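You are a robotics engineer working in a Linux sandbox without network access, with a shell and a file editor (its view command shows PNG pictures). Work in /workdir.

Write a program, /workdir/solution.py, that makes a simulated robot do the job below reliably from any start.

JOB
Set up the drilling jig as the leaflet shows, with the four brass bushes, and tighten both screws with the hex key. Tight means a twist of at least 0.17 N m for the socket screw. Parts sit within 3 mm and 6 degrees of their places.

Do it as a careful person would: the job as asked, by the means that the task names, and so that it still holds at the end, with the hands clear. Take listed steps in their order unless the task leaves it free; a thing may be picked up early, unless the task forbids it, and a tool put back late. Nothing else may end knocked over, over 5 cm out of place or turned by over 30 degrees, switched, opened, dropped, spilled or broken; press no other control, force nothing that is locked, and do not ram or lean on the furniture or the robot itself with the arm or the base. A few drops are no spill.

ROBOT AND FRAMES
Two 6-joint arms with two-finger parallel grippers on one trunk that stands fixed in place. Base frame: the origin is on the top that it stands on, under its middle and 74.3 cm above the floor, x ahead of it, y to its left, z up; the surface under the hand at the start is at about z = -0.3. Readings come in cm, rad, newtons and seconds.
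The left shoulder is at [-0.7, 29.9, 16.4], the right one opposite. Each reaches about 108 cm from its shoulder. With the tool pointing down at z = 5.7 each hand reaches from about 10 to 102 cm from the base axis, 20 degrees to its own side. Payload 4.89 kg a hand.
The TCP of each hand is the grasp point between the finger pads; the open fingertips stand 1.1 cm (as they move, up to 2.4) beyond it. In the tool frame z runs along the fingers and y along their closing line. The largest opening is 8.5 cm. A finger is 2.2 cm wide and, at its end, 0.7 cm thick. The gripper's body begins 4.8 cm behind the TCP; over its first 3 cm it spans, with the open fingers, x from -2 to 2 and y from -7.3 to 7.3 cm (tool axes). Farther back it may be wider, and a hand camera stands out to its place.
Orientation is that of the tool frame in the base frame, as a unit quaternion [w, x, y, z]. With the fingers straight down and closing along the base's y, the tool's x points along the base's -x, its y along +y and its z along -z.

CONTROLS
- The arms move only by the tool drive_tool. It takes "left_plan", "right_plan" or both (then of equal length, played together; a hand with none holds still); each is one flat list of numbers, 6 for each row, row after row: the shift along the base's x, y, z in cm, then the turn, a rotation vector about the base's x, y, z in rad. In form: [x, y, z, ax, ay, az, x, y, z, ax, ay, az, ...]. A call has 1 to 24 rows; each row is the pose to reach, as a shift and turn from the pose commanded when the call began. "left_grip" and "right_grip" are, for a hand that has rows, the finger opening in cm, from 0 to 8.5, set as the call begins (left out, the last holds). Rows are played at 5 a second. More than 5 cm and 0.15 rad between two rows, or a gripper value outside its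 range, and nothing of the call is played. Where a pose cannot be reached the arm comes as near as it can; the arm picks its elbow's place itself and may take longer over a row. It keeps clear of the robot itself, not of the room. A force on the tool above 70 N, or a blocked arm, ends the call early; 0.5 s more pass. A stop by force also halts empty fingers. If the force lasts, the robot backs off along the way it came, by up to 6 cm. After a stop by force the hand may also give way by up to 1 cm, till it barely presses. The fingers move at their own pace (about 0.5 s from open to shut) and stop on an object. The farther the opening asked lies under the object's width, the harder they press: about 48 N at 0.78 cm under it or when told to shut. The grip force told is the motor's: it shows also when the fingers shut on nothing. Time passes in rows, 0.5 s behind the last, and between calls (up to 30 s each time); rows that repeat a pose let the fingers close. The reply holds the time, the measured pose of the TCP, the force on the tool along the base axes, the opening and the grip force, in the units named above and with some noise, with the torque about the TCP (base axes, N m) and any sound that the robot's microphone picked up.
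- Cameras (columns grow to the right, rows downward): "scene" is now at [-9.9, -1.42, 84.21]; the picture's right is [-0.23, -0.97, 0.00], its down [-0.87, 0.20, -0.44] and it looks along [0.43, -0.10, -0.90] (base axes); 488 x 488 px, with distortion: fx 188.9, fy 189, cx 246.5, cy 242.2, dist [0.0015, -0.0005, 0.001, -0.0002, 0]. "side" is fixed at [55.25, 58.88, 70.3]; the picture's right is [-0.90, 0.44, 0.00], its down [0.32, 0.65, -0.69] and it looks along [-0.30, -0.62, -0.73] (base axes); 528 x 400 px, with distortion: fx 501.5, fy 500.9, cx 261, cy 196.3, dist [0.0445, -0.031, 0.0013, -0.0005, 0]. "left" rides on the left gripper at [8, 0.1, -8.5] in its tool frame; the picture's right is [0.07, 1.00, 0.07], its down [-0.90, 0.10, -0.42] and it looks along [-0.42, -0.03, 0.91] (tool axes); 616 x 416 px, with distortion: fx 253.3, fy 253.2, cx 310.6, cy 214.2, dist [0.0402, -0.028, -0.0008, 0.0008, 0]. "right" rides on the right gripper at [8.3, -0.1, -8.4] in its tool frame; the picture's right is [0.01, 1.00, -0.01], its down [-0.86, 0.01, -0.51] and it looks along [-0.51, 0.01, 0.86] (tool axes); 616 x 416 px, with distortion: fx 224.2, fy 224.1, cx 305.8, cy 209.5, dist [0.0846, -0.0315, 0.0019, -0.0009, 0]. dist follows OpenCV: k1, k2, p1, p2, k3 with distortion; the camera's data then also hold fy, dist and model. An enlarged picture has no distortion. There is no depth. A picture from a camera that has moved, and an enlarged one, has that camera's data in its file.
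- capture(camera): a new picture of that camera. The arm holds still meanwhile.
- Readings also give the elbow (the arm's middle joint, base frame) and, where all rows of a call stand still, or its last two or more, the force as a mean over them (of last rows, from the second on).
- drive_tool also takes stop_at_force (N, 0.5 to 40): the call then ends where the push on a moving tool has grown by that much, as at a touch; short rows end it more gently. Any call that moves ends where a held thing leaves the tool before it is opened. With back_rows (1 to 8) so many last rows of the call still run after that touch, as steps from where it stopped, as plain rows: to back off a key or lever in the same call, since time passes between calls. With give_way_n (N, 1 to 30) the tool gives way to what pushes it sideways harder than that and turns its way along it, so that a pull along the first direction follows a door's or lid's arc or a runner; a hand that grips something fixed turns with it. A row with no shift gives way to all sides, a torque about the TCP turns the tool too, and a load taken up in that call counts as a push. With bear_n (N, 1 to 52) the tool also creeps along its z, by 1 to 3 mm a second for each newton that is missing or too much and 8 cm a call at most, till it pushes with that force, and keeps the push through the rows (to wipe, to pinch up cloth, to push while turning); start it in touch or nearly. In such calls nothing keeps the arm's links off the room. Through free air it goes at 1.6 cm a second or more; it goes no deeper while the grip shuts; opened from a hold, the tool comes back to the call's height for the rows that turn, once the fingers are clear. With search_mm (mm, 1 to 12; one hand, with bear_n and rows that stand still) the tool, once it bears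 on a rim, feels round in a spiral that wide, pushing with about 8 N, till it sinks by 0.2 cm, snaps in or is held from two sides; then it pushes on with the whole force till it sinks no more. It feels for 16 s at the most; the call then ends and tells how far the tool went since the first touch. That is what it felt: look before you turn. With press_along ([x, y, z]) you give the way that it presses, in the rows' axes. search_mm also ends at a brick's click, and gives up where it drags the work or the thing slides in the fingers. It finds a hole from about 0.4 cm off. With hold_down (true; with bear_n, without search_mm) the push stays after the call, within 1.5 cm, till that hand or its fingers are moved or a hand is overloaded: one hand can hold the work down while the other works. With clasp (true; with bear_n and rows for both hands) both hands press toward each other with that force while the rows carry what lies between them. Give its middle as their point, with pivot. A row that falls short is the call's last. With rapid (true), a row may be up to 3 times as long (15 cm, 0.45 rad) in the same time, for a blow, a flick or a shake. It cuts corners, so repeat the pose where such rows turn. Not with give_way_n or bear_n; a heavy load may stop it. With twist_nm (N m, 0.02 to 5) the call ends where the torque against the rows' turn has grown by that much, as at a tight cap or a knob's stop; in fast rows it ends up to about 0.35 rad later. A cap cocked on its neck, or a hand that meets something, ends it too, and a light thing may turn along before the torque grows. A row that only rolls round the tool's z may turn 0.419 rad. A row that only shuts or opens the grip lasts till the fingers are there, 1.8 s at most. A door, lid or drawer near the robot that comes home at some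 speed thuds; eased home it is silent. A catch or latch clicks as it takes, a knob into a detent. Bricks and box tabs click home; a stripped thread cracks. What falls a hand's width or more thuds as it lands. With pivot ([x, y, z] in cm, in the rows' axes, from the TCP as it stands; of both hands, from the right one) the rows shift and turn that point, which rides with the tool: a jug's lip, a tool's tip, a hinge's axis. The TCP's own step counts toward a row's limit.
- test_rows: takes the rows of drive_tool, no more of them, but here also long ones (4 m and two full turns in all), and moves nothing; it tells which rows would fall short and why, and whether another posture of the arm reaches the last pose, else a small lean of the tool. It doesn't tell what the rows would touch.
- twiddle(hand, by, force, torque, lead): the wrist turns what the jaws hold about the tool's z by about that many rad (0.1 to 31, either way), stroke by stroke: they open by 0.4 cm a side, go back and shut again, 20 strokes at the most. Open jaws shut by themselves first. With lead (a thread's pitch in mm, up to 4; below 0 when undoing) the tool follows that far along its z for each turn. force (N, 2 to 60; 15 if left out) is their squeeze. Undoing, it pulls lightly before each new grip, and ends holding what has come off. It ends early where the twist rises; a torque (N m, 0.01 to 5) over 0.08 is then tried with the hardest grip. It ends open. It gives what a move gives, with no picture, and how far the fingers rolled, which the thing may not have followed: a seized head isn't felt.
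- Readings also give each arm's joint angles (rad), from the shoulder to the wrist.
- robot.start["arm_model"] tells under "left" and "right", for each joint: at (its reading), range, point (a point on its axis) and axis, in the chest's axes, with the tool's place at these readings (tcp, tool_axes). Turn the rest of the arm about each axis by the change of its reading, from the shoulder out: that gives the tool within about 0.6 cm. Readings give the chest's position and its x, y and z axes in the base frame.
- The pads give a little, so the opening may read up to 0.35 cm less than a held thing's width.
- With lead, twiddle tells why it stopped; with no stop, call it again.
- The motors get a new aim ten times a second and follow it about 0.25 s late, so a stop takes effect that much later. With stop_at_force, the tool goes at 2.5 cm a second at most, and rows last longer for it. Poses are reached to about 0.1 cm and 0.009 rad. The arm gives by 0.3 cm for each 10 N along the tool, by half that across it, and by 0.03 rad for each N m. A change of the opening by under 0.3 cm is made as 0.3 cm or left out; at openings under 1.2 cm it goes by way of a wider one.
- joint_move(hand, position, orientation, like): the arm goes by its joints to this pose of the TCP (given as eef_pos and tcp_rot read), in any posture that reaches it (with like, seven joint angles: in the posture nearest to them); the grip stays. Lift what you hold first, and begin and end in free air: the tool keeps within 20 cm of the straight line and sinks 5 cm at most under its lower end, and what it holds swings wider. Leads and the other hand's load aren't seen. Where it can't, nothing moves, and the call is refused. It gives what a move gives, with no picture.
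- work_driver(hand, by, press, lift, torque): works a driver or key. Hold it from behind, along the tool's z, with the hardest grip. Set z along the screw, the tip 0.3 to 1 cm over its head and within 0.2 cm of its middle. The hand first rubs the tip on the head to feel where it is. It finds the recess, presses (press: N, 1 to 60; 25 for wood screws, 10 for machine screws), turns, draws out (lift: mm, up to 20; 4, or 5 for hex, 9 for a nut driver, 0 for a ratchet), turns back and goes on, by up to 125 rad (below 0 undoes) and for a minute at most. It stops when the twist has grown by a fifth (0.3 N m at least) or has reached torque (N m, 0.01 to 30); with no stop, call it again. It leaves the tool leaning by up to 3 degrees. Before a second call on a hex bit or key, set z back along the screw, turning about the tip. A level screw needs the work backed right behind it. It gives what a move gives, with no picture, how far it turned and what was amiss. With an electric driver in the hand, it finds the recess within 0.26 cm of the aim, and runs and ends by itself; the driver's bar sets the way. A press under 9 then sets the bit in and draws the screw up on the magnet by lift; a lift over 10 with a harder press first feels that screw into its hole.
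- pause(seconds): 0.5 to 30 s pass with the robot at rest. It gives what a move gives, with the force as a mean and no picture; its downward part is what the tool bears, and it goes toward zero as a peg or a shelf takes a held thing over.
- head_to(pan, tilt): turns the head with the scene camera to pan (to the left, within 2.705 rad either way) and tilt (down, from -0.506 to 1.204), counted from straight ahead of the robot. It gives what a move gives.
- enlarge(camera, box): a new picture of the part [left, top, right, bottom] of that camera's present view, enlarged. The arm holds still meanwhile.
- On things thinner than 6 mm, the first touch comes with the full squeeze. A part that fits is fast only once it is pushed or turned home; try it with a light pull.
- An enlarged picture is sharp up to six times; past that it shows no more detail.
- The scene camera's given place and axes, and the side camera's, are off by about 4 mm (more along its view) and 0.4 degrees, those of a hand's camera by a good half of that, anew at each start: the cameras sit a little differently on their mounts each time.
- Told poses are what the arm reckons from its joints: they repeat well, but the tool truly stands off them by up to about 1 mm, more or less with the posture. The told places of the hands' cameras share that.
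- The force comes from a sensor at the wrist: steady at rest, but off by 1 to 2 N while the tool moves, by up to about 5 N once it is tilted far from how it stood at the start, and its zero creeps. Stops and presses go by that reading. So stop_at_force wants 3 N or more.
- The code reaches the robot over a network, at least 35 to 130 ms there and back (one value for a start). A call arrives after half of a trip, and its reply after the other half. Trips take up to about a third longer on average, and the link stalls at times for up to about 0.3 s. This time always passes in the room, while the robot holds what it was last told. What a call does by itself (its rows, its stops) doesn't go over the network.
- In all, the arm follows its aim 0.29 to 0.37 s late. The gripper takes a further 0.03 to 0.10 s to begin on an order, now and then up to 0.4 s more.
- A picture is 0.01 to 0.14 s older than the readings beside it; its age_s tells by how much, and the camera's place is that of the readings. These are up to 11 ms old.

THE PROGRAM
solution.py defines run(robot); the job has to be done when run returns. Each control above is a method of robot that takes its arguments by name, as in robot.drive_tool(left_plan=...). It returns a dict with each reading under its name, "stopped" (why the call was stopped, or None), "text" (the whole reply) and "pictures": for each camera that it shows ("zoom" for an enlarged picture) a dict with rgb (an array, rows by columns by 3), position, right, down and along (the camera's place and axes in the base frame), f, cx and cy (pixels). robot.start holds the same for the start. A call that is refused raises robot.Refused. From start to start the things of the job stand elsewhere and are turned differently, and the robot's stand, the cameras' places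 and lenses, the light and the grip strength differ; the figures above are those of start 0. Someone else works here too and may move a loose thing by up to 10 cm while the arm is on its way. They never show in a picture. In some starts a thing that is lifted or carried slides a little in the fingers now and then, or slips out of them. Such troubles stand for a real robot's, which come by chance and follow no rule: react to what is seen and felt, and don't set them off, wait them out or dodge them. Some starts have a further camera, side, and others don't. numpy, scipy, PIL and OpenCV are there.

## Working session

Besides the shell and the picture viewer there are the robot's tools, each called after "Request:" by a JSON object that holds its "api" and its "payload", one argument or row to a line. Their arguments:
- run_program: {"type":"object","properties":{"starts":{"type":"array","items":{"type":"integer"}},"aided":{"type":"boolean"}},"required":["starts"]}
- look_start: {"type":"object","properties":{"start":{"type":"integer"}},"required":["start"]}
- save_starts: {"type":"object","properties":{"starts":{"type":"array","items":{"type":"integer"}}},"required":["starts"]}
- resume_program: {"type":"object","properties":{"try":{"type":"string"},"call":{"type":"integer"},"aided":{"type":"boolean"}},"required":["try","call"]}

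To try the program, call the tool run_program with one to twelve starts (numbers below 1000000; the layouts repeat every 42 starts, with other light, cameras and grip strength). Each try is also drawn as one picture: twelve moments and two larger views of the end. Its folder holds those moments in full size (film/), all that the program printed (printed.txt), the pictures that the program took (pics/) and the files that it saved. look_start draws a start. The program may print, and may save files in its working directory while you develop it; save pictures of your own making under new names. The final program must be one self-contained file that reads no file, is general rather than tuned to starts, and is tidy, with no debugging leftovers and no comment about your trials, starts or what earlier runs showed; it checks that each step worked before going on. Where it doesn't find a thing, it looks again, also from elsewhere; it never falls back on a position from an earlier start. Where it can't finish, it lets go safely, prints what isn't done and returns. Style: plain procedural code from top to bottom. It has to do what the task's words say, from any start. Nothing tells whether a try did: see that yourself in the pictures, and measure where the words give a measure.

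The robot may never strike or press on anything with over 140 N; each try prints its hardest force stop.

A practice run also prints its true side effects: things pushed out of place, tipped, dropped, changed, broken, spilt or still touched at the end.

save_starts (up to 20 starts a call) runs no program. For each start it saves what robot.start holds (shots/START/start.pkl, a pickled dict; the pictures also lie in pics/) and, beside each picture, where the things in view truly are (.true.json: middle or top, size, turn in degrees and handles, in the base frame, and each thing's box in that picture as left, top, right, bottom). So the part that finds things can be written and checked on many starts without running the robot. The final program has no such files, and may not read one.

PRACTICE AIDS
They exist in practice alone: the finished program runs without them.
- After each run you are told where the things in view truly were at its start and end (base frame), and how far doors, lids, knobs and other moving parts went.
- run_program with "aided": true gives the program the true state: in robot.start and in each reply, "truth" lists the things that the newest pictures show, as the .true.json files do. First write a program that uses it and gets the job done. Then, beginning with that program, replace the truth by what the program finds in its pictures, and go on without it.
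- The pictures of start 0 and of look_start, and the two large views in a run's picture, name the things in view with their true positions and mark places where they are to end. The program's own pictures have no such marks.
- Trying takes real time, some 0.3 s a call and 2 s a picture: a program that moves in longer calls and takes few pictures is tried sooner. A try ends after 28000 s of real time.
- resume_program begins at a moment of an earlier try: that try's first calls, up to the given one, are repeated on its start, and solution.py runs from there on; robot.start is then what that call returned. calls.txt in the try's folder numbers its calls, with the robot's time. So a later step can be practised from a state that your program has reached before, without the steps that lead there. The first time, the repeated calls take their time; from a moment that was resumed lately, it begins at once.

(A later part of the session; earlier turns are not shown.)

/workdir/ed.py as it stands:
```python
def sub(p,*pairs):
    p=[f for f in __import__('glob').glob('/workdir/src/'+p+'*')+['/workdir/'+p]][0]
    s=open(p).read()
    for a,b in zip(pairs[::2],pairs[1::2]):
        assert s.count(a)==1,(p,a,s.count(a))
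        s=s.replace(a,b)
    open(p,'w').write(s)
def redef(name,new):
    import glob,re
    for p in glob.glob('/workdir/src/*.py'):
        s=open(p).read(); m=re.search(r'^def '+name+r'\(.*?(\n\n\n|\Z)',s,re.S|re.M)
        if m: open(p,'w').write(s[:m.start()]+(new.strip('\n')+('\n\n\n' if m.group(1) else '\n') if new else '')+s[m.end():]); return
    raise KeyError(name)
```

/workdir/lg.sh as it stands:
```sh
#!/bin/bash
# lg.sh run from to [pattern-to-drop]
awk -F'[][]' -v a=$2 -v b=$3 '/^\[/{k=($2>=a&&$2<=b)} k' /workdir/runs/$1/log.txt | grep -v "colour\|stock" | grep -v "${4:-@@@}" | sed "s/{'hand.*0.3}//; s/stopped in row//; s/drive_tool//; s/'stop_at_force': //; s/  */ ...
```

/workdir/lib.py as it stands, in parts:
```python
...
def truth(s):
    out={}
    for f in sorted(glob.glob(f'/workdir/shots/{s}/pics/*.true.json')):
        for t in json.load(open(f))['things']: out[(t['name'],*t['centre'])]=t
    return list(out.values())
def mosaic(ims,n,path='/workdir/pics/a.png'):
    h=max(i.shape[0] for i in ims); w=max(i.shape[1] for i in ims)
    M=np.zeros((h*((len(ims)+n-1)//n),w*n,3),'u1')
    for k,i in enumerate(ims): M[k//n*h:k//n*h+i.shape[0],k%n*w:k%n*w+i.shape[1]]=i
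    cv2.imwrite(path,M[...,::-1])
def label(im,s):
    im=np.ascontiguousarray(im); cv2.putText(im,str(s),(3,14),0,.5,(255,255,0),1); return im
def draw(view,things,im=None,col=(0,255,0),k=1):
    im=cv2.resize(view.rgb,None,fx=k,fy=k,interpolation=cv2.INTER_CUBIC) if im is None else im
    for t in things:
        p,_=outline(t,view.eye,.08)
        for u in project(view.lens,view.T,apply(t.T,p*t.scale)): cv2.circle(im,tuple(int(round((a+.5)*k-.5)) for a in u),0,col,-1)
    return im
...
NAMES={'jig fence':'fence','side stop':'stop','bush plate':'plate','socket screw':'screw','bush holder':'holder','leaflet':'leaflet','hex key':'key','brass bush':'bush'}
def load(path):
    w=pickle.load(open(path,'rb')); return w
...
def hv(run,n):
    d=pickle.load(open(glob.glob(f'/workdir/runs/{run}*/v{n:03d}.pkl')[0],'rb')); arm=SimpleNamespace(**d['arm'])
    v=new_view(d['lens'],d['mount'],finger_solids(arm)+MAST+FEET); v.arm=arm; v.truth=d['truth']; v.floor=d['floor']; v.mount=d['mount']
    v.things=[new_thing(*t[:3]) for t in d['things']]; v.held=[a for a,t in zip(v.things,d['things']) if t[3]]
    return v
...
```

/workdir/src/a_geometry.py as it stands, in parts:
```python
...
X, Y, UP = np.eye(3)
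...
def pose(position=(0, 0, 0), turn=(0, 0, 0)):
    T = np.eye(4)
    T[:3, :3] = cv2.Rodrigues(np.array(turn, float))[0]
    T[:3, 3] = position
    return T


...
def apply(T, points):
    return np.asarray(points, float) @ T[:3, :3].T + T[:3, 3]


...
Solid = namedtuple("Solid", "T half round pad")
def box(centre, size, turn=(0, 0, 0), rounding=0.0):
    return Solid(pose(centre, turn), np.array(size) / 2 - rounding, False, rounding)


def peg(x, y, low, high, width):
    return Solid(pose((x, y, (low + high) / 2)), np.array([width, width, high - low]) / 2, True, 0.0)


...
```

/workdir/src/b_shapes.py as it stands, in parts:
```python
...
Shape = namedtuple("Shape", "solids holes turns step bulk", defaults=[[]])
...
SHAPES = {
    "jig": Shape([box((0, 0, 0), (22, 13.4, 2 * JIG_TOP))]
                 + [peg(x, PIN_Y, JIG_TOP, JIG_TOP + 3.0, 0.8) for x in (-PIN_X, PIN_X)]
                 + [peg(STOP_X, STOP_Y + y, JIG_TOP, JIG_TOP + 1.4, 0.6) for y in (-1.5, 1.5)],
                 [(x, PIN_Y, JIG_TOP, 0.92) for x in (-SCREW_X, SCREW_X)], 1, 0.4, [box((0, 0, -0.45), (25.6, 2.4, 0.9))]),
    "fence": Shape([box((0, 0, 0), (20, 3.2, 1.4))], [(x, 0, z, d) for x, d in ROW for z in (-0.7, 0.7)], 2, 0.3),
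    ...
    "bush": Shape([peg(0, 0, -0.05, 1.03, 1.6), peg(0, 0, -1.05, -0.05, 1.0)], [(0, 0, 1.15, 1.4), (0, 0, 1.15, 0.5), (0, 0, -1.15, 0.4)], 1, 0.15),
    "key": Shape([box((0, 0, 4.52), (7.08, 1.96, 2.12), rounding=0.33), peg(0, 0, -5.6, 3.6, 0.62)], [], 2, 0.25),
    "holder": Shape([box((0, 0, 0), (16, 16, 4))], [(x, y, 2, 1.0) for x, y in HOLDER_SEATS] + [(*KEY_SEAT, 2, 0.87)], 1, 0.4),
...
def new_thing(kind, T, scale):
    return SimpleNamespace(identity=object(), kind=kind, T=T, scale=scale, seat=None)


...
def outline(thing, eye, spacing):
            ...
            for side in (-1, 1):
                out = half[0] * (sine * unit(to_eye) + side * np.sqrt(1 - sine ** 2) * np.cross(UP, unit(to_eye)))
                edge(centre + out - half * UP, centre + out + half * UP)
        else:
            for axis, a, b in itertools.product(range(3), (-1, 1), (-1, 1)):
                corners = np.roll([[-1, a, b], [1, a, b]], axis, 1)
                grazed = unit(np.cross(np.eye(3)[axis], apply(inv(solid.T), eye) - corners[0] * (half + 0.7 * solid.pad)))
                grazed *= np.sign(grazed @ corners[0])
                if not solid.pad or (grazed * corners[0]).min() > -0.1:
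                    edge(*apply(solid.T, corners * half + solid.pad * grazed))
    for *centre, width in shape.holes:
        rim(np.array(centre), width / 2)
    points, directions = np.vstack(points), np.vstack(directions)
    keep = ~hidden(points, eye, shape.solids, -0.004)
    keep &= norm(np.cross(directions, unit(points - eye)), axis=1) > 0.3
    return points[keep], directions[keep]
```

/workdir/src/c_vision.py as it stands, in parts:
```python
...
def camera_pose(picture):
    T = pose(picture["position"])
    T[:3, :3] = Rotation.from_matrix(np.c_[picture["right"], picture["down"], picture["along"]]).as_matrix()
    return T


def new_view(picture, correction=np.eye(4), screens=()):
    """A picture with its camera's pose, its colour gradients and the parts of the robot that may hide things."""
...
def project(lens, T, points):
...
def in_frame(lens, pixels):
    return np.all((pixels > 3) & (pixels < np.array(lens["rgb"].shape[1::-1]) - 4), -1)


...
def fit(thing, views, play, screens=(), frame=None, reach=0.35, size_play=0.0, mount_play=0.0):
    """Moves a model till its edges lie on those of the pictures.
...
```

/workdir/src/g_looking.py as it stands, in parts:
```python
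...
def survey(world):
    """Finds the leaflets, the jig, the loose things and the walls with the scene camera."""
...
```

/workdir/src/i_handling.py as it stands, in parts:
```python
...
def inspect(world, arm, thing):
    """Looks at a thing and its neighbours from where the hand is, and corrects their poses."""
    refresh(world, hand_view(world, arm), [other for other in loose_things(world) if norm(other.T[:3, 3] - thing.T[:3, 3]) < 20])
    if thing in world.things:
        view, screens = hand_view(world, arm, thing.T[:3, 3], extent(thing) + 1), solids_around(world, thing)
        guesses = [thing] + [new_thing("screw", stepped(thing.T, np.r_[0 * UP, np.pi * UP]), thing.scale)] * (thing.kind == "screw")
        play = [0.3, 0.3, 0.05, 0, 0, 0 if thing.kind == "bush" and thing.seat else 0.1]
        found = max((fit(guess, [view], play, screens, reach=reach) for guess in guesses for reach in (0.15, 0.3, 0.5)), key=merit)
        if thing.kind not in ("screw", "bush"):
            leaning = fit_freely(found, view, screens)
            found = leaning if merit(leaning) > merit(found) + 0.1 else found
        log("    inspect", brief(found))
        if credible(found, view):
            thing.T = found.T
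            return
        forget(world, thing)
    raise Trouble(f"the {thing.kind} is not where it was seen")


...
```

View /workdir/pics/a.png

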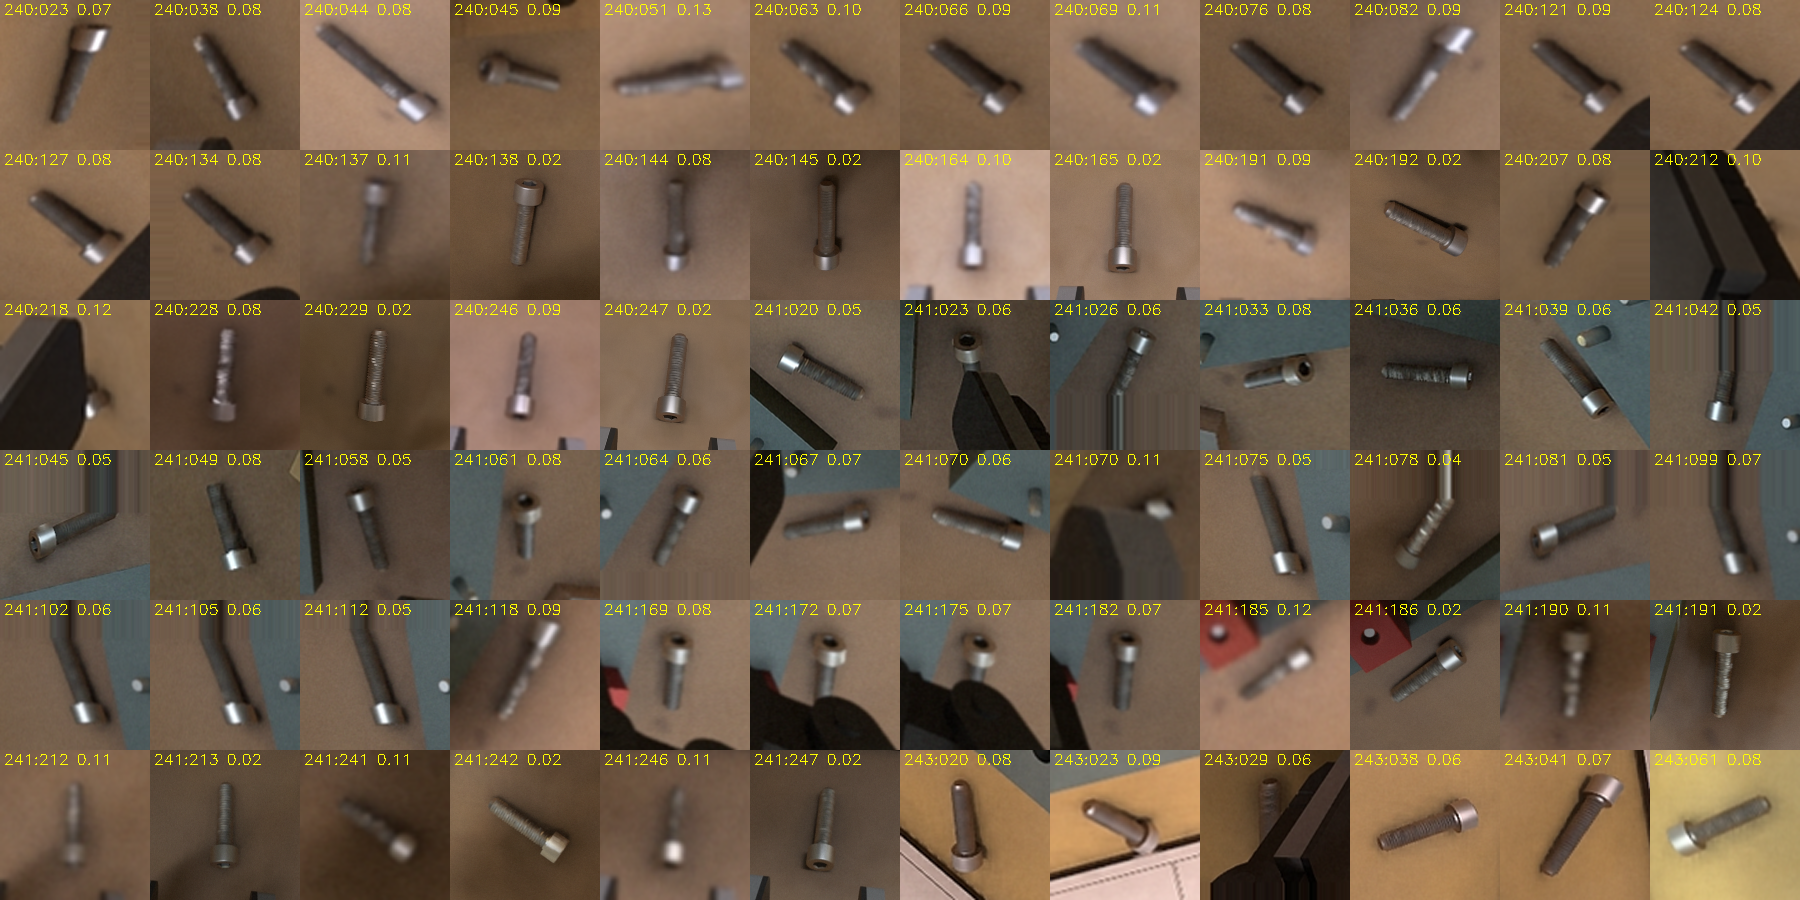

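```bash
cd /workdir && ./lg.sh 030_start4 152 196 "off \[" | cut -c1-150; echo; ./lg.sh 030_start3 45 66; echo;  ./lg.sh 030_start3 305 372 | cut -c1-150
```

```text
[152] confirm <stop [23.02 6.8 2.28] yaw -93.6 tilt 0.0 m0.99 s0.88> [ 0.03 0. -0.05 0. 0. -0. ]
[152] put right seat(jig,[22.98 6.8 2.32]) -> None
[152] install stop seat(jig,[22.98 6.8 2.32]) -> <stop [23.02 6.8 2.28] yaw -93.6 tilt 0.0 m0.99 s1.00>
[152] == g plate
[152] grasp <plate [36.09 21.64 0.43] yaw 151.4 tilt 0.0 m0.81 s1.00> plan(right 0.24 0.49 zin[ 0. 0. -1.])
[157] inspect <plate [36.11 21.68 0.43] yaw 151.4 tilt 0.0 m1.00 s1.00>
[163] measure_grip right -> <plate [36.12 21.63 4.36] yaw 151.4 tilt 0.2 m0.98 s0.97>
[163] pick <plate [36.12 21.63 4.36] yaw 151.4 tilt 0.2 m0.81 s1.00> [seat(jig,[28.46 -1.09 3.45])] -> right
[165] * {} t 242.7 12 (right hand): the held thing left the tool {} [32.04, 6.2, 10.64] F [0.3, 0.7, -0.1] M [-0.12, 0.05, 0.02] 0.0
[165] put right seat(jig,[28.46 -1.09 3.45]) TROUBLE 12 (right hand): the held thing left the tool; the commanded pose is now the measured one
[165] install plate seat(jig,[28.46 -1.09 3.45]) TROUBLE 12 (right hand): the held thing left the tool; the commanded pose is now the measured one
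[165] TROUBLE 12 (right hand): the held thing left the tool; the commanded pose is now the measured one
[166] forget <plate [32.07 6.26 8.84] yaw -130.9 tilt 0.1 m0.81 s1.00> -> None
[166] free_hand -> None
[169] find plate [33.15 10.33 0.37] [26 26] -> <plate [37.3 3.86 0.44] yaw -96.6 tilt 0.0 m1.00 s1.00>
[169] search_by_hand plate 5 -> <plate [37.3 3.86 0.44] yaw -96.6 tilt 0.0 m1.00 s1.00>
[169] grasp <plate [37.3 3.86 0.44] yaw -96.6 tilt 0.0 m1.00 s1.00> plan(right 1.48 1.75 zin[ 0.15 -0. -0.99])
[174] inspect <plate [37.28 3.92 0.46] yaw -96.6 tilt 0.0 m1.00 s1.00>
[180] measure_grip right -> <plate [37.24 3.83 4.45] yaw -96.7 tilt 0.1 m0.98 s0.85>
[180] pick <plate [37.24 3.83 4.45] yaw -96.7 tilt 0.1 m1.00 s1.00> [seat(jig,[28.46 -1.09 3.45])] -> right
[183] measure_grip right -> <plate [28.48 -1.12 9.03] yaw -93.3 tilt 0.1 m0.97 s0.85>
[186] measure_grip right -> <plate [28.49 -1.11 6.59] yaw -93.3 tilt 0.1 m0.97 s0.85>
[189] measure_grip right -> <plate [28.5 -1.11 5.46] yaw -93.3 tilt 0.2 m0.97 s0.85>
[192] * {6} t 271.9 12 (right hand): touch {} [28.54, -0.66, 5.33] F [-0.5, 0.1, -2.6] M [-0.01, -0.07, 0.01] 5.28
[192] gap -0.047920472103263556
[192] gap end -0.047920472103263556
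[196] confirm <plate [28.52 -0.98 3.45] yaw -93.3 tilt 0.0 m0.98 s0.96> [-0.01 0.02 -0.04 0. 0. 0. ]
[196] put right seat(jig,[28.52 -1. 3.48]) -> None
[196] install plate seat(jig,[28.52 -1. 3.48]) -> <plate [28.52 -0.98 3.45] yaw -93.3 tilt 0.0 m1.00 s1.00>
[196] == g screw

[45] find holder [ 34.73 -21.98 1.8 ] [12 12] [<holder [ 34.73 -21.98 1.8 ] yaw -98.5 tilt 0.0 m0.68 s1.00>] -> <holder [ 34.73 -22.01 1.85] yaw -98.6 tilt 0.0 m0.78 s0.8
[45] == g fence
[45] grasp <fence [40.94 50.52 0.42] yaw -161.2 tilt 0.0 m0.82 s1.00> plan(left 0.51 0.78 zin[ 0.15 0. -0.99])
[51] find fence [40.94 50.52 0.42] [12 12] [<fence [40.94 50.52 0.42] yaw -161.2 tilt 0.0 m0.82 s1.00>] -> <fence [41.41 50.95 0.44] yaw -161.1 tilt 0.0 m1.00 s1.00>
[51] find stop [40.57 43.06 0.53] [12 12] [<stop [40.57 43.06 0.53] yaw -42.9 tilt 0.0 m1.00 s1.00>] -> <stop [41.12 43.36 0.52] yaw -42.8 tilt 0.0 m1.00 s1.00>
[52] inspect <fence [41.4 50.97 0.43] yaw -161.1 tilt 0.0 m1.00 s0.90>
[57] pick <fence [41.4 50.97 0.43] yaw -161.1 tilt 0.0 m0.82 s1.00> [seat(jig,[37.06 8.9 2.37])] TROUBLE the fingers missed the fence
[57] install fence seat(jig,[37.06 8.9 2.37]) TROUBLE the fingers missed the fence
[57] TROUBLE the fingers missed the fence
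[59] free_hand -> None
[59] grasp <fence [41.4 50.97 0.43] yaw -161.1 tilt 0.0 m0.82 s1.00> plan(left 0.51 0.77 zin[ 0.15 -0. -0.99])
[63] find fence [41.4 50.97 0.43] [12 12] [<fence [41.4 50.97 0.43] yaw -161.1 tilt 0.0 m0.82 s1.00>] -> <fence [34.8 58.23 0.44] yaw 18.5 tilt 0.0 m0.96 s0.76>
[64] inspect <fence [34.8 58.24 0.44] yaw -161.5 tilt 0.0 m0.96 s0.76>
[64] grasp <fence [34.8 58.24 0.44] yaw -161.5 tilt 0.0 m0.82 s1.00> plan(left 1.61 1.85 zin[ 0. 0. -1.])

[305] confirm <screw [37.14 6.57 3.46] yaw -86.4 tilt 0.0 m0.57 s0.57> [-0.04 -0.09 -0.03 0. 0. 0. ]
[305] put right seat(plate,[37.18 6.66 3.49]) -> None
[305] install screw seat(plate,[37.18 6.66 3.49]) -> <screw [37.14 6.57 3.46] yaw -86.4 tilt 0.0 m0.79 s1.00>
[305] == g
[305] grasp <key [ 41.63 -19.77 6.16] yaw -98.5 tilt 0.0> plan(right 0.22 0.23 zin[ 0. 0. -1.])
[310] inspect <key [ 42. -19.61 6.25] yaw -98.7 tilt 3.7 m1.00 s1.00>
[316] measure_grip right -> <key [ 42.16 -19.72 13.55] yaw -99.5 tilt 4.5 m0.67 s0.55>
[316] pick <key [ 42.16 -19.72 13.55] yaw -99.5 tilt 4.5> [seat(plate,[36.88 11.41 11.29])] -> right
[319] measure_grip right -> <key [36.87 11.39 15.91] yaw -86.3 tilt 0.1 m0.71 s0.56>
[322] measure_grip right -> <key [36.82 11.81 13.78] yaw -86.6 tilt 6.2 m0.75 s0.51>
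[322] off [ 0.06 -0.39 -2.54 -6.08 -0.8 0. ] <plate [35.73 8.96 3.77] yaw -86.4 tilt 0.0 m0.94 s0.37>
[325] measure_grip right -> <key [36.86 11.44 12.24] yaw -86.8 tilt 0.1 m0.75 s0.50>
[325] off [-0. -0.02 -1. -0.03 0.06 0. ] <plate [35.71 8.97 3.77] yaw -86.5 tilt 0.0 m0.93 s0.32>
[327] tighten seat(plate,[36.86 11.42 11.24]) TROUBLE the key lies askew in the fingers
[327] TROUBLE the key lies askew in the fingers
[332] measure_grip right -> <key [ 41.53 -20.1 13.67] yaw -98.3 tilt 5.2 m0.84 s0.57>
[335] measure_grip right -> <key [ 41.62 -19.66 11.26] yaw -98.5 tilt 0.1 m0.90 s0.54>
[335] off [ 0.21 -0.05 -5.07 -0.15 -0.03 -0.4 ] <holder [ 34.92 -21.92 1.86] yaw -98.9 tilt 0.0 m0.94 s0.23>
[338] measure_grip right -> <key [ 41.88 -19.68 10.21] yaw -98.9 tilt 0.1 m0.89 s0.54>
[338] off [-0.03 -0.03 -4.02 -0.12 -0.05 -0.02] <holder [ 34.92 -21.91 1.86] yaw -98.9 tilt 0.0 m0.99 s0.22>
[341] * {6} t 476.9 22 (right hand): touch {} [41.79, -19.71, 11.18] F [-0.1, -0.4, 1.7] M [0.05, 0.06, 0.0] 2.11
[341] gap -0.028777586506802955
[341] gap end -0.028777586506802955
[345] confirm <key [ 41.9 -19.75 6.24] yaw -98.3 tilt 0.0 m0.55 s1.00> [ 0.06 -0.03 0.05 0. 0. 0.01]
[345] put right seat(holder,[ 41.84 -19.71 6.19]) -> None
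[345] free_hand -> None
[345] grasp <key [ 41.9 -19.75 6.24] yaw -98.3 tilt 0.0> plan(right 0.22 0.22 zin[ 0. 0. -1.])
[352] inspect <key [ 41.48 -19.65 6.29] yaw -98.2 tilt 3.7 m0.99 s1.00>
[358] measure_grip right -> <key [ 41.3 -19.6 13.82] yaw -98.8 tilt 4.7 m0.63 s0.53>
[358] pick <key [ 41.3 -19.6 13.82] yaw -98.8 tilt 4.7> [seat(plate,[36.86 11.42 11.24])] -> right
[361] measure_grip right -> <key [36.89 11.01 15.81] yaw -87.0 tilt 4.7 m0.86 s0.48>
[364] measure_grip right -> <key [36.88 11.13 13.7 ] yaw -86.8 tilt 4.7 m0.83 s0.38>
[364] off [-0.05 0.23 -2.47 4.7 0.08 0. ] <plate [35.69 8.9 3.76] yaw -86.3 tilt 0.0 m0.81 s0.42>
[367] measure_grip right -> <key [36.78 11.31 12.22] yaw -86.7 tilt 0.2 m0.88 s0.38>
[367] off [ 0.04 0.03 -1.02 0.08 -0.21 0. ] <plate [35.68 8.89 3.73] yaw -86.2 tilt 0.0 m0.96 s0.41>
[369] tighten seat(plate,[36.82 11.35 11.19]) TROUBLE the key lies askew in the fingers
[369] TROUBLE the key lies askew in the fingers
```

```bash
cd /workdir && ls runs/030_start3/v3[0-4]*.pkl | tr '\n' ' ' | sed 's/runs.030_start3.//g'; cat > kt.py <<'E'
from lib import *
run,kind,a,b=sys.argv[1:5]
for f in sorted(glob.glob(f'runs/{run}/v*.pkl')):
    n=int(f.split('/v')[-1][:-4])
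    if int(a)<=n<=int(b):
        d=pickle.load(open(f,'rb')); A=d['arm']['T']
        c=[t for t in d['truth'] if NAMES.get(t['name'])==kind]
        if c: t=min(c,key=lambda t:norm(t['centre']-A[:3,3])); print(n,t['centre'],t['yaw'],t['tilt'],'in tool',apply(inv(A),t['centre']),'tool tilt %.1f'%np.degrees(np.arccos(-A[2,2])),d['arm']['opening'])
E
echo; python3 kt.py 030_start3 key 305 372; python3 kt.py 030_start4 plate 152 196
```

```text
v305.pkl v309.pkl v310.pkl v316.pkl v319.pkl v322.pkl v325.pkl v332.pkl v335.pkl v338.pkl v345.pkl 
305 [41.6, -19.6, 6.2] -98.0 0 in tool [  3.01 -26.26   5.79] tool tilt 50.9 2.04
309 [41.6, -19.6, 6.2] -98.0 0 in tool [-0.08 -0.06 12.38] tool tilt 0.4 3.56
310 [41.6, -19.6, 6.2] -98.0 0 in tool [-0.08 -0.06 12.38] tool tilt 0.4 3.56
316 [41.9, -19.7, 13.7] -99.0 3 in tool [0.1  0.09 5.05] tool tilt 3.6 2.11
319 [36.6, 11.3, 16.1] -86.0 2 in tool [0.18 0.1  4.99] tool tilt 2.8 2.11
322 [36.6, 11.3, 13.5] -86.0 2 in tool [0.15 0.1  5.08] tool tilt 2.8 2.11
325 [36.7, 10.9, 12.1] -86.0 5 in tool [0.15 0.06 5.06] tool tilt 3.7 2.11
332 [41.4, -20.1, 13.7] -97.0 5 in tool [0.1  0.07 4.99] tool tilt 3.6 2.11
335 [41.5, -19.7, 11.3] -98.0 0 in tool [0.14 0.08 4.97] tool tilt 1.7 2.11
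338 [41.8, -19.7, 10.2] -98.0 0 in tool [0.13 0.03 5.03] tool tilt 1.7 2.11
345 [41.8, -19.7, 6.2] -98.0 0 in tool [ 0.1  -0.04 12.49] tool tilt 1.6 2.8
351 [41.8, -19.7, 6.2] -98.0 0 in tool [ 0.04 -0.06 12.42] tool tilt 0.2 3.6
352 [41.8, -19.7, 6.2] -98.0 0 in tool [ 0.04 -0.06 12.42] tool tilt 0.2 3.6
358 [41.5, -19.6, 13.7] -98.0 3 in tool [0.06 0.04 5.15] tool tilt 3.7 2.11
361 [37.1, 11.5, 15.7] -86.0 1 in tool [0.09 0.08 5.17] tool tilt 0.9 2.11
364 [37.0, 11.9, 13.3] -86.0 5 in tool [ 0.05 -0.01  5.13] tool tilt 4.8 2.11
367 [36.9, 12.1, 11.9] -86.0 9 in tool [ 0.06 -0.    5.13] tool tilt 9.2 2.11
152 [36.1, 21.7, 0.5] 152.0 0 in tool [-12.18  15.65  11.26] tool tilt 0.2 2.75
156 [36.1, 21.7, 0.5] 152.0 0 in tool [-0.01  0.09  9.05] tool tilt 0.1 6.75
157 [36.1, 21.7, 0.5] 152.0 0 in tool [-0.01  0.09  9.05] tool tilt 0.1 6.75
163 [36.1, 21.7, 4.4] 152.0 0 in tool [-0.01  0.06  1.76] tool tilt 0.1 5.28
169 [37.3, 3.9, 0.5] -96.0 0 in tool [-2.64 -2.04 28.66] tool tilt 10.0 0.0
173 [37.3, 3.9, 0.5] -96.0 0 in tool [-0.3  -0.    9.25] tool tilt 8.6 6.67
174 [37.3, 3.9, 0.5] -96.0 0 in tool [-0.3  -0.    9.25] tool tilt 8.6 6.67
180 [37.2, 3.9, 4.5] -97.0 0 in tool [0.01 0.03 1.84] tool tilt 8.5 5.28
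183 [28.5, -1.1, 9.1] -93.0 0 in tool [ 0.07 -0.06  1.82] tool tilt 8.8 5.28
186 [28.5, -1.1, 6.6] -93.0 0 in tool [ 0.04 -0.05  1.85] tool tilt 8.8 5.28
189 [28.5, -1.1, 5.4] -93.0 0 in tool [ 0.04 -0.04  1.98] tool tilt 8.8 5.28
196 [28.5, -0.9, 3.5] -93.0 0 in tool [-0.3  -0.02  9.34] tool tilt 8.2 5.92
```

```bash
cd /workdir && cat > t2.py <<'E'
from lib import *
np.set_printoptions(precision=3)
V=[]
for run in ['024_start0','024_start1','030_start3','030_start4','030_start2']:
  held=0; other=0
  for f in sorted(glob.glob(f'runs/{run}/v*.pkl')):
    d=pickle.load(open(f,'rb')); T=camera_pose(d['lens'])@d['mount']
    for t in d['truth']:
        if t['name']=='hex key' and t['tilt']==0:
            c=np.array(t['centre'])+4.5*UP; p=project(d['lens'],T,c); px=(c-T[:3,3])@T[:3,2]/d['lens']['f']
            h=any(x[3] and x[0]=='key' for x in d['things'])
            if in_frame(d['lens'],p) and px<.06 and (held<3 if h else other<4) and (h or not any(x[3] for x in d['things'])) and int(f[-7:-4])>44:
                held+=h; other+=not h
                v=hv(run,int(f[-7:-4])); v.n=run[-1]+':'+f[-7:-4]; v.h=h; v.tr=t; v.k=new_thing('key',pose(t['centre'],np.radians(t['yaw'])*UP),[x.scale for x in v.things if x.kind=='jig'][0]); V.append(v)
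print([(v.n,v.h,np.array(v.tr['size'])/v.k.scale) for v in V][::4],len(V))
def K(L,W,H,r,top,d): return Shape([box((0,0,top-H/2),(L,W,H),rounding=r),peg(0,0,-5.6,3.6,d)],[],2,.25)
def score(p,verbose=False):
    SHAPES['key']=K(**p); S=[]
    for v in V:
        f=fit(v.k,[v],[.1,.1,.1,.005,.005,.02],reach=.2); e=(f.T[:3,3]-v.k.T[:3,3])@v.arm.T[:3,:3]; v.f=f
        S.append(f.match-.5*norm(e))
        if verbose: print(v.n,v.h,'%.2f'%f.match,e)
    return np.mean(S)
p=dict(L=7.2,W=2.0,H=2.2,r=.45,top=5.6,d=.62); best=score(p); print(best,score(dict(L=7.08,W=1.96,H=2.12,r=.33,top=5.58,d=.62)))
for H in (2.0,2.2,2.4):
  for r in (.3,.4,.5,.6): print(H,r,'%.3f'%score(dict(p,H=H,r=r)),end='; ')
score(p,True)
mosaic([label(cv2.resize(draw(v,[v.f],k=2),None,fx=.4,fy=.4,interpolation=cv2.INTER_AREA),v.n) for v in V[:16]],4)
E
python3 t2.py
```

```text
[('0:045', False, array([ 7.165,  2.018, 11.202])), ('0:303', True, array([ 7.165,  2.018, 11.202])), ('1:287', False, array([ 7.181,  1.977, 11.24 ])), ('1:339', False, array([ 7.181,  1.977, 11.24 ])), ('3:338', True, array([ 7.207,  2.033, 11.18 ])), ('4:045', False, array([ 7.205,  2.013, 11.231])), ('2:325', False, array([ 7.237,  1.974, 11.184]))] 25
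0.6945088163933548 0.716473306699475
2.0 0.3 0.666; 2.0 0.4 0.665; 2.0 0.5 0.650; 2.0 0.6 0.638; 2.2 0.3 0.646; 2.2 0.4 0.698; 2.2 0.5 0.693; 2.2 0.6 0.659; 2.4 0.3 0.640; 2.4 0.4 0.625; 2.4 0.5 0.660; 2.4 0.6 0.646; 0:045 False 0.69 [-0.029 -0.016 -0.06 ]
0:275 False 0.57 [-0.015 -0.026 -0.035]
0:281 True 0.64 [-0.028  0.     0.044]
0:284 True 0.78 [-0.05  -0.047  0.016]
0:303 True 0.78 [ 0.029 -0.034 -0.053]
0:331 False 0.72 [ 0.026 -0.066 -0.053]
1:049 False 0.89 [-0.077  0.008 -0.035]
1:078 False 0.66 [-0.087  0.066 -0.029]
1:287 False 0.78 [-0.058  0.028 -0.068]
1:293 True 0.80 [-0.034  0.034  0.023]
1:311 True 0.88 [-0.069 -0.002  0.012]
1:326 True 0.72 [0.021 0.043 0.032]
1:339 False 0.88 [-0.029  0.089 -0.026]
3:045 False 0.63 [-0.054  0.103 -0.034]
3:310 False 0.56 [-0.003 -0.072  0.016]
3:335 True 0.84 [-0.079 -0.114  0.046]
3:338 True 0.86 [-0.063 -0.069  0.001]
3:345 False 0.55 [-0.031 -0.101  0.03 ]
3:352 False 0.56 [-0.074  0.033  0.041]
3:502 True 0.83 [-0.053 -0.041 -0.024]
4:045 False 0.76 [-0.023 -0.052 -0.085]
2:056 False 0.68 [-0.039 -0.023  0.003]
2:262 False 0.66 [-0.033 -0.109 -0.057]
2:273 False 1.00 [ 0.007 -0.018  0.023]
2:325 False 0.71 [-0.053 -0.075 -0.078]
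```

```bash
cd /workdir && sed -i '/^for H in/,$d' t2.py && cat >> t2.py <<'E'
if len(sys.argv)>1:
  score(p); ims=[]
  for v in V:
    if v.n in('3:310','3:345','0:275','1:078'):
        im=draw(v,[v.f],k=3); c=project(v.lens,v.T,apply(v.f.T,4.5*v.f.scale*UP))*3
        ims.append(cv2.getRectSubPix(im,(380,860),tuple(map(float,c))))
  mosaic(ims,4)
E
python3 t2.py 1 >/dev/null
```

```text
(no output)
```

View /workdir/pics/a.png

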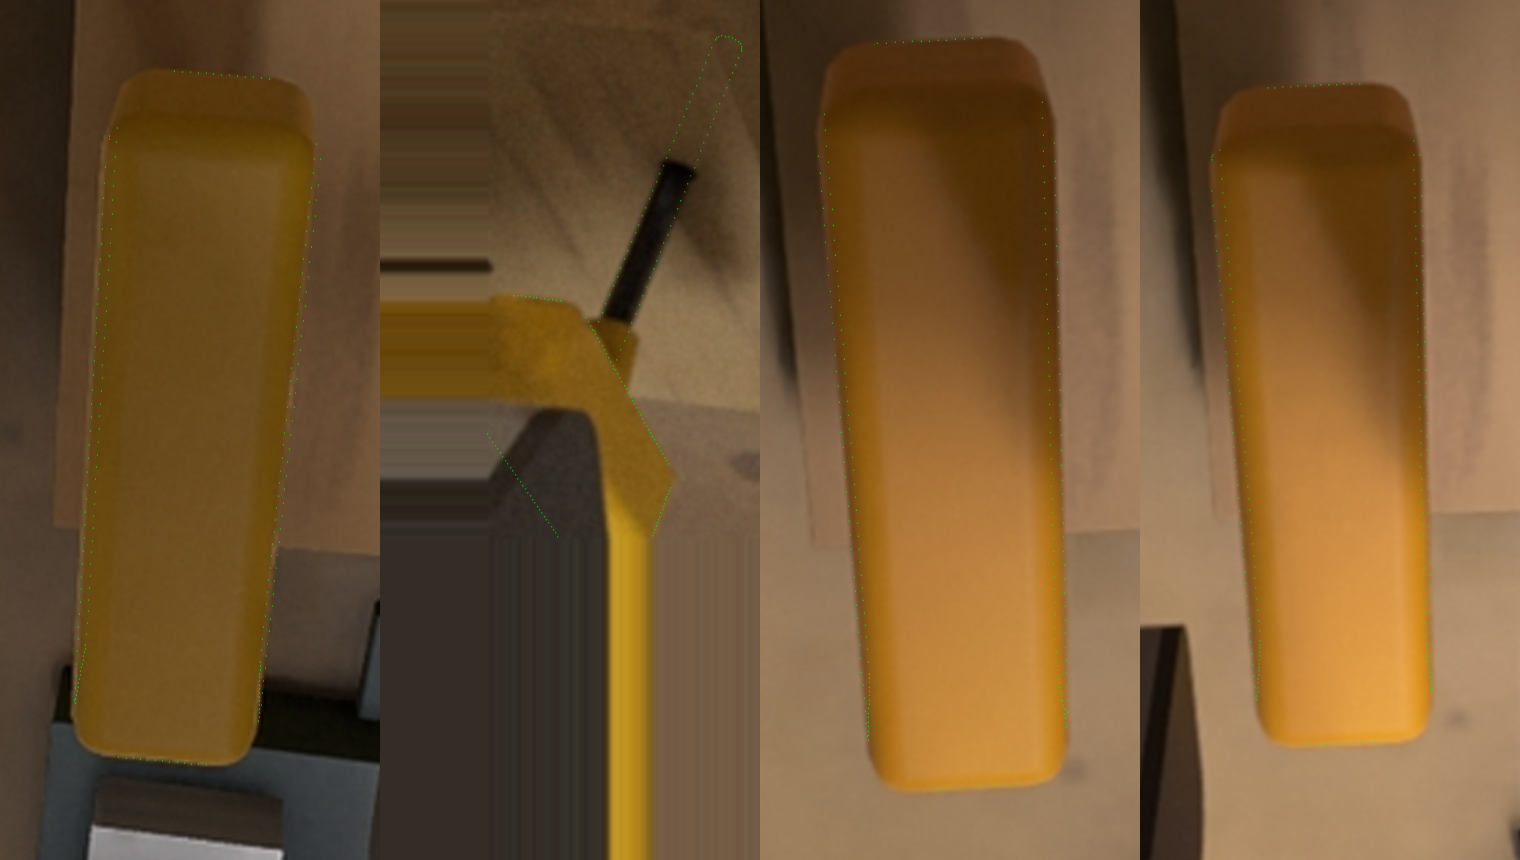

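```bash
cd /workdir && sed -i 's/(grazed \* corners\[0\]).min() > -0.1:/(grazed * corners[0]).min() > -1e-6:/' src/b_shapes.py && cat >> t2.py <<'E'
for H in (2.0,2.1,2.2,2.3):
  for r in (.35,.4,.45,.5): print(H,r,'%.3f'%score(dict(p,H=H,r=r)),end='; ')
  print()
score(p,True)
E
python3 t2.py | tail -30
```

```text
0.7897036724278367 0.8214711767748013
2.0 0.35 0.717; 2.0 0.4 0.713; 2.0 0.45 0.703; 2.0 0.5 0.713; 
2.1 0.35 0.744; 2.1 0.4 0.775; 2.1 0.45 0.764; 2.1 0.5 0.738; 
2.2 0.35 0.746; 2.2 0.4 0.782; 2.2 0.45 0.790; 2.2 0.5 0.789; 
2.3 0.35 0.715; 2.3 0.4 0.757; 2.3 0.45 0.793; 2.3 0.5 0.782; 
0:045 False 0.69 [-0.029 -0.016 -0.06 ]
0:275 False 0.69 [-0.01  -0.023 -0.042]
0:281 True 0.76 [-0.027 -0.001  0.04 ]
0:284 True 0.92 [-0.05  -0.045  0.014]
0:303 True 0.93 [ 0.029 -0.034 -0.052]
0:331 False 0.70 [ 0.018 -0.087 -0.034]
1:049 False 0.83 [-0.073  0.006 -0.039]
1:078 False 0.66 [-0.087  0.066 -0.029]
1:287 False 0.94 [-0.065  0.04  -0.054]
1:293 True 0.88 [-0.032  0.034  0.02 ]
1:311 True 0.95 [-0.069 -0.002  0.013]
1:326 True 0.84 [0.02  0.037 0.033]
1:339 False 0.96 [-0.034  0.089 -0.013]
3:045 False 0.63 [-0.054  0.103 -0.034]
3:310 False 0.97 [-0.007 -0.066  0.025]
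3:335 True 0.89 [-0.079 -0.114  0.046]
3:338 True 0.91 [-0.064 -0.068  0.004]
3:345 False 0.99 [-0.034 -0.105  0.036]
3:352 False 0.94 [-0.076  0.038  0.045]
3:502 True 0.90 [-0.053 -0.04  -0.022]
4:045 False 0.76 [-0.023 -0.052 -0.085]
2:056 False 0.68 [-0.039 -0.023  0.003]
2:262 False 0.66 [-0.033 -0.109 -0.057]
2:273 False 1.00 [ 0.007 -0.018  0.023]
2:325 False 0.71 [-0.053 -0.075 -0.078]
```

```bash
cd /workdir && sed -i '/^if len(sys.argv)/,$d; s/^def K(.*/def K(L,W,H,r,top,d,c=1.2,cl=2.2): return Shape([box((0,0,top-H\/2),(L,W,H),rounding=r),peg(0,0,-5.6,cl,d),peg(0,0,cl,3.6,c)],[],2,.25)/' t2.py && cat >> t2.py <<'E'
p.update(c=1.2,cl=2.2)
for r in range(3):
    for k in ('c','cl','r','L','W','H','top','d'):
        for d in np.array([1,-1])*(.1 if k in('c','cl') else .03):
            while True:
                q=dict(p); q[k]=round(p[k]+d,3); s=score(q)
                if s>best+.002: best,p=s,q
                else: break
    print(p,best)
E
python3 t2.py | tail -3
```

```text
{'L': np.float64(7.23), 'W': np.float64(1.97), 'H': np.float64(2.23), 'r': 0.45, 'top': 5.6, 'd': 0.62, 'c': 1.2, 'cl': 2.2} 0.831117161641916
{'L': np.float64(7.23), 'W': np.float64(1.97), 'H': np.float64(2.23), 'r': 0.45, 'top': 5.6, 'd': 0.62, 'c': 1.2, 'cl': 2.2} 0.831117161641916
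{'L': np.float64(7.23), 'W': np.float64(1.97), 'H': np.float64(2.23), 'r': 0.45, 'top': 5.6, 'd': 0.62, 'c': 1.2, 'cl': 2.2} 0.831117161641916
```

```bash
cd /workdir && python3 - <<'E'
from ed import *
sub('b_','''box((0, 0, 4.52), (7.08, 1.96, 2.12), rounding=0.33), peg(0, 0, -5.6, 3.6, 0.62)]''','''box((0, 0, 4.5), (7.2, 1.98, 2.2), rounding=0.45), peg(0, 0, 2.2, 3.6, 1.2), peg(0, 0, -5.6, 2.2, 0.62)]''')
sub('i_','''        if thing.kind not in ("screw", "bush"):
            leaning''','''        if thing.kind not in ("screw", "bush") and not thing.seat:
            leaning''')
E
ls runs/*/survey.pkl | wc -l; ls runs/*/survey.pkl | cut -d/ -f2 | tr '\n' ' '; ls runs/*/w*.pkl | cut -d/ -f2 | uniq | tr '\n' ' '; ls shots | wc -l; python3 -c "
from lib import *
P=np.array([t['centre'] for s in range(42) for t in truth(s) if t['name'] in ('socket screw','side stop','jig fence','bush plate','bush holder')]); print(P.min(0),P.max(0))
for s in range(42): print(s,len([t for t in truth(s) if t['name']=='socket screw']),end='; ')
d=load(glob.glob('runs/*/survey.pkl')[0]); print(d.keys())"
```

```text
12
009_start0 009_start1 009_start2 009_start22 009_start27 009_start28 009_start3 009_start33 009_start35 009_start37 009_start4 009_start5 009_start0 009_start1 009_start2 009_start22 009_start27 009_start28 009_start3 009_start33 009_start35 009_start37 009_start4 009_start5 014_start0 014_start22 015_start0 018_start0 019_start0 021_start0 021_start1 021_start22 021_start3 023_start0 023_start3 024_start0 024_start1 024_start3 029_start1 030_start1 030_start2 030_start3 030_start4 47
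[  0.7 -98.5  -0.5] [52.  54.6  2.1]
0 2; 1 2; 2 2; 3 2; 4 2; 5 2; 6 2; 7 2; 8 2; 9 2; 10 2; 11 2; 12 2; 13 2; 14 2; 15 2; 16 2; 17 2; 18 2; 19 2; 20 2; 21 2; 22 2; 23 2; 24 2; 25 2; 26 2; 27 2; 28 2; 29 2; 30 2; 31 2; 32 2; 33 1; 34 2; 35 2; 36 2; 37 2; 38 2; 39 2; 40 1; 41 2; dict_keys(['start', 'tiles', 'wide', 'truth'])
```

```bash
cd /workdir && cat > ds.py <<'E'
from lib import *
def mk(t,scale):
    k=NAMES.get(t['name'])
    return k and k not in('screw','leaflet') and new_thing(k,pose(t['centre'],np.radians(t['yaw'])*UP),scale)
def overviews():
    seen=set()
    for f in sorted(glob.glob('runs/*/w*.pkl'),key=lambda f:(-int(f[5:8]),len(f),f)):
        s=int(f.split('/')[1].split('start')[1])
        if s in seen: continue
        try: w=load(f); o=w.overview; o.lens
        except Exception as e: continue
        seen.add(s); v=new_view(o.lens,screens=[Solid(**vars(x)) if not isinstance(x,Solid) else x for x in o.screens]); v.n=f.split('/')[1]
        v.things=[t for t in w.things if t.kind!='screw']; v.floor=w.floor; v.scale=w.scale; v.centre=w.middle; v.half=(32,64)
        v.screws=[t for t in truth(s%42) if t['name']=='socket screw']; yield v
def handviews(pat,every=1):
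    for f in sorted(glob.glob(f'runs/{pat}/v*.pkl'))[::every]:
        v=hv(f.split('/')[1],int(f.split('/v')[-1][:-4]))
        if v.held or v.T[2,2]>-.5: continue
        v.n=f[5:-4]; v.scale=v.things[-1].scale; v.things=[t for t in v.things if t.kind!='screw' or t.T[2,2]>.9]
        d=(v.floor-v.eye[2])/v.T[2,2]; v.centre=v.eye+d*v.T[:3,2]; v.half=(min(26,d*330/v.lens['f']),)*2; v.px=d/v.lens['f']
        v.screws=[t for t in v.truth if t['name']=='socket screw' and t['tilt']>60]; yield v
E
ls runs/009_start4/*.pkl; python3 -c "
from ds import *
print([v.n for v in overviews()])"; sed -n 1,30p survey2.py | cut -c1-200
```

```text
runs/009_start4/st.pkl
runs/009_start4/survey.pkl
runs/009_start4/w.pkl
['030_start1', '030_start2', '030_start3', '030_start4', '024_start0', '021_start22']
import json,pickle,glob,numpy as np,cv2
ims=[]
for s in list(range(42)):
    d=pickle.load(open(f'shots/{s}/start.pkl','rb'))
    t=json.load(open(f'shots/{s}/pics/000_scene.true.json'))['things']
    if s>=20:
      print(s,'L',np.round(d['left_eef_pos']),'R',np.round(d['right_eef_pos']),len(d['pictures']),'|'.join(f"{x['name'].split()[-1]} {x['centre'][0]:.0f},{x['centre'][1]:.0f} {x['yaw']:.0f}/{x['tilt']
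    im=d['pictures']['scene']['rgb'][40:400,:,::-1].copy()
    cv2.putText(im,str(s),(5,30),0,1,(0,255,255),2)
    ims.append(im)
for k in range(4):
    g=ims[k*12:k*12+12]
    while len(g)<12: g.append(g[0]*0)
    cv2.imwrite(f'pics/sc{k}.png',np.vstack([np.hstack(g[i*4:i*4+4]) for i in range(3)]))
for s in (0,42,84,1,43,85):
    d=pickle.load(open(f'shots/{s}/start.pkl','rb'))
    t=json.load(open(f'shots/{s}/pics/000_scene.true.json'))['things']
    print(s,'L',np.round(d['left_eef_pos']),'R',np.round(d['right_eef_pos']),len(d['pictures']),'|'.join(f"{x['name'].split()[-1]} {x['centre']} {x['size'][0]} {x['yaw']:.0f}/{x['tilt']}" for x in t i
```

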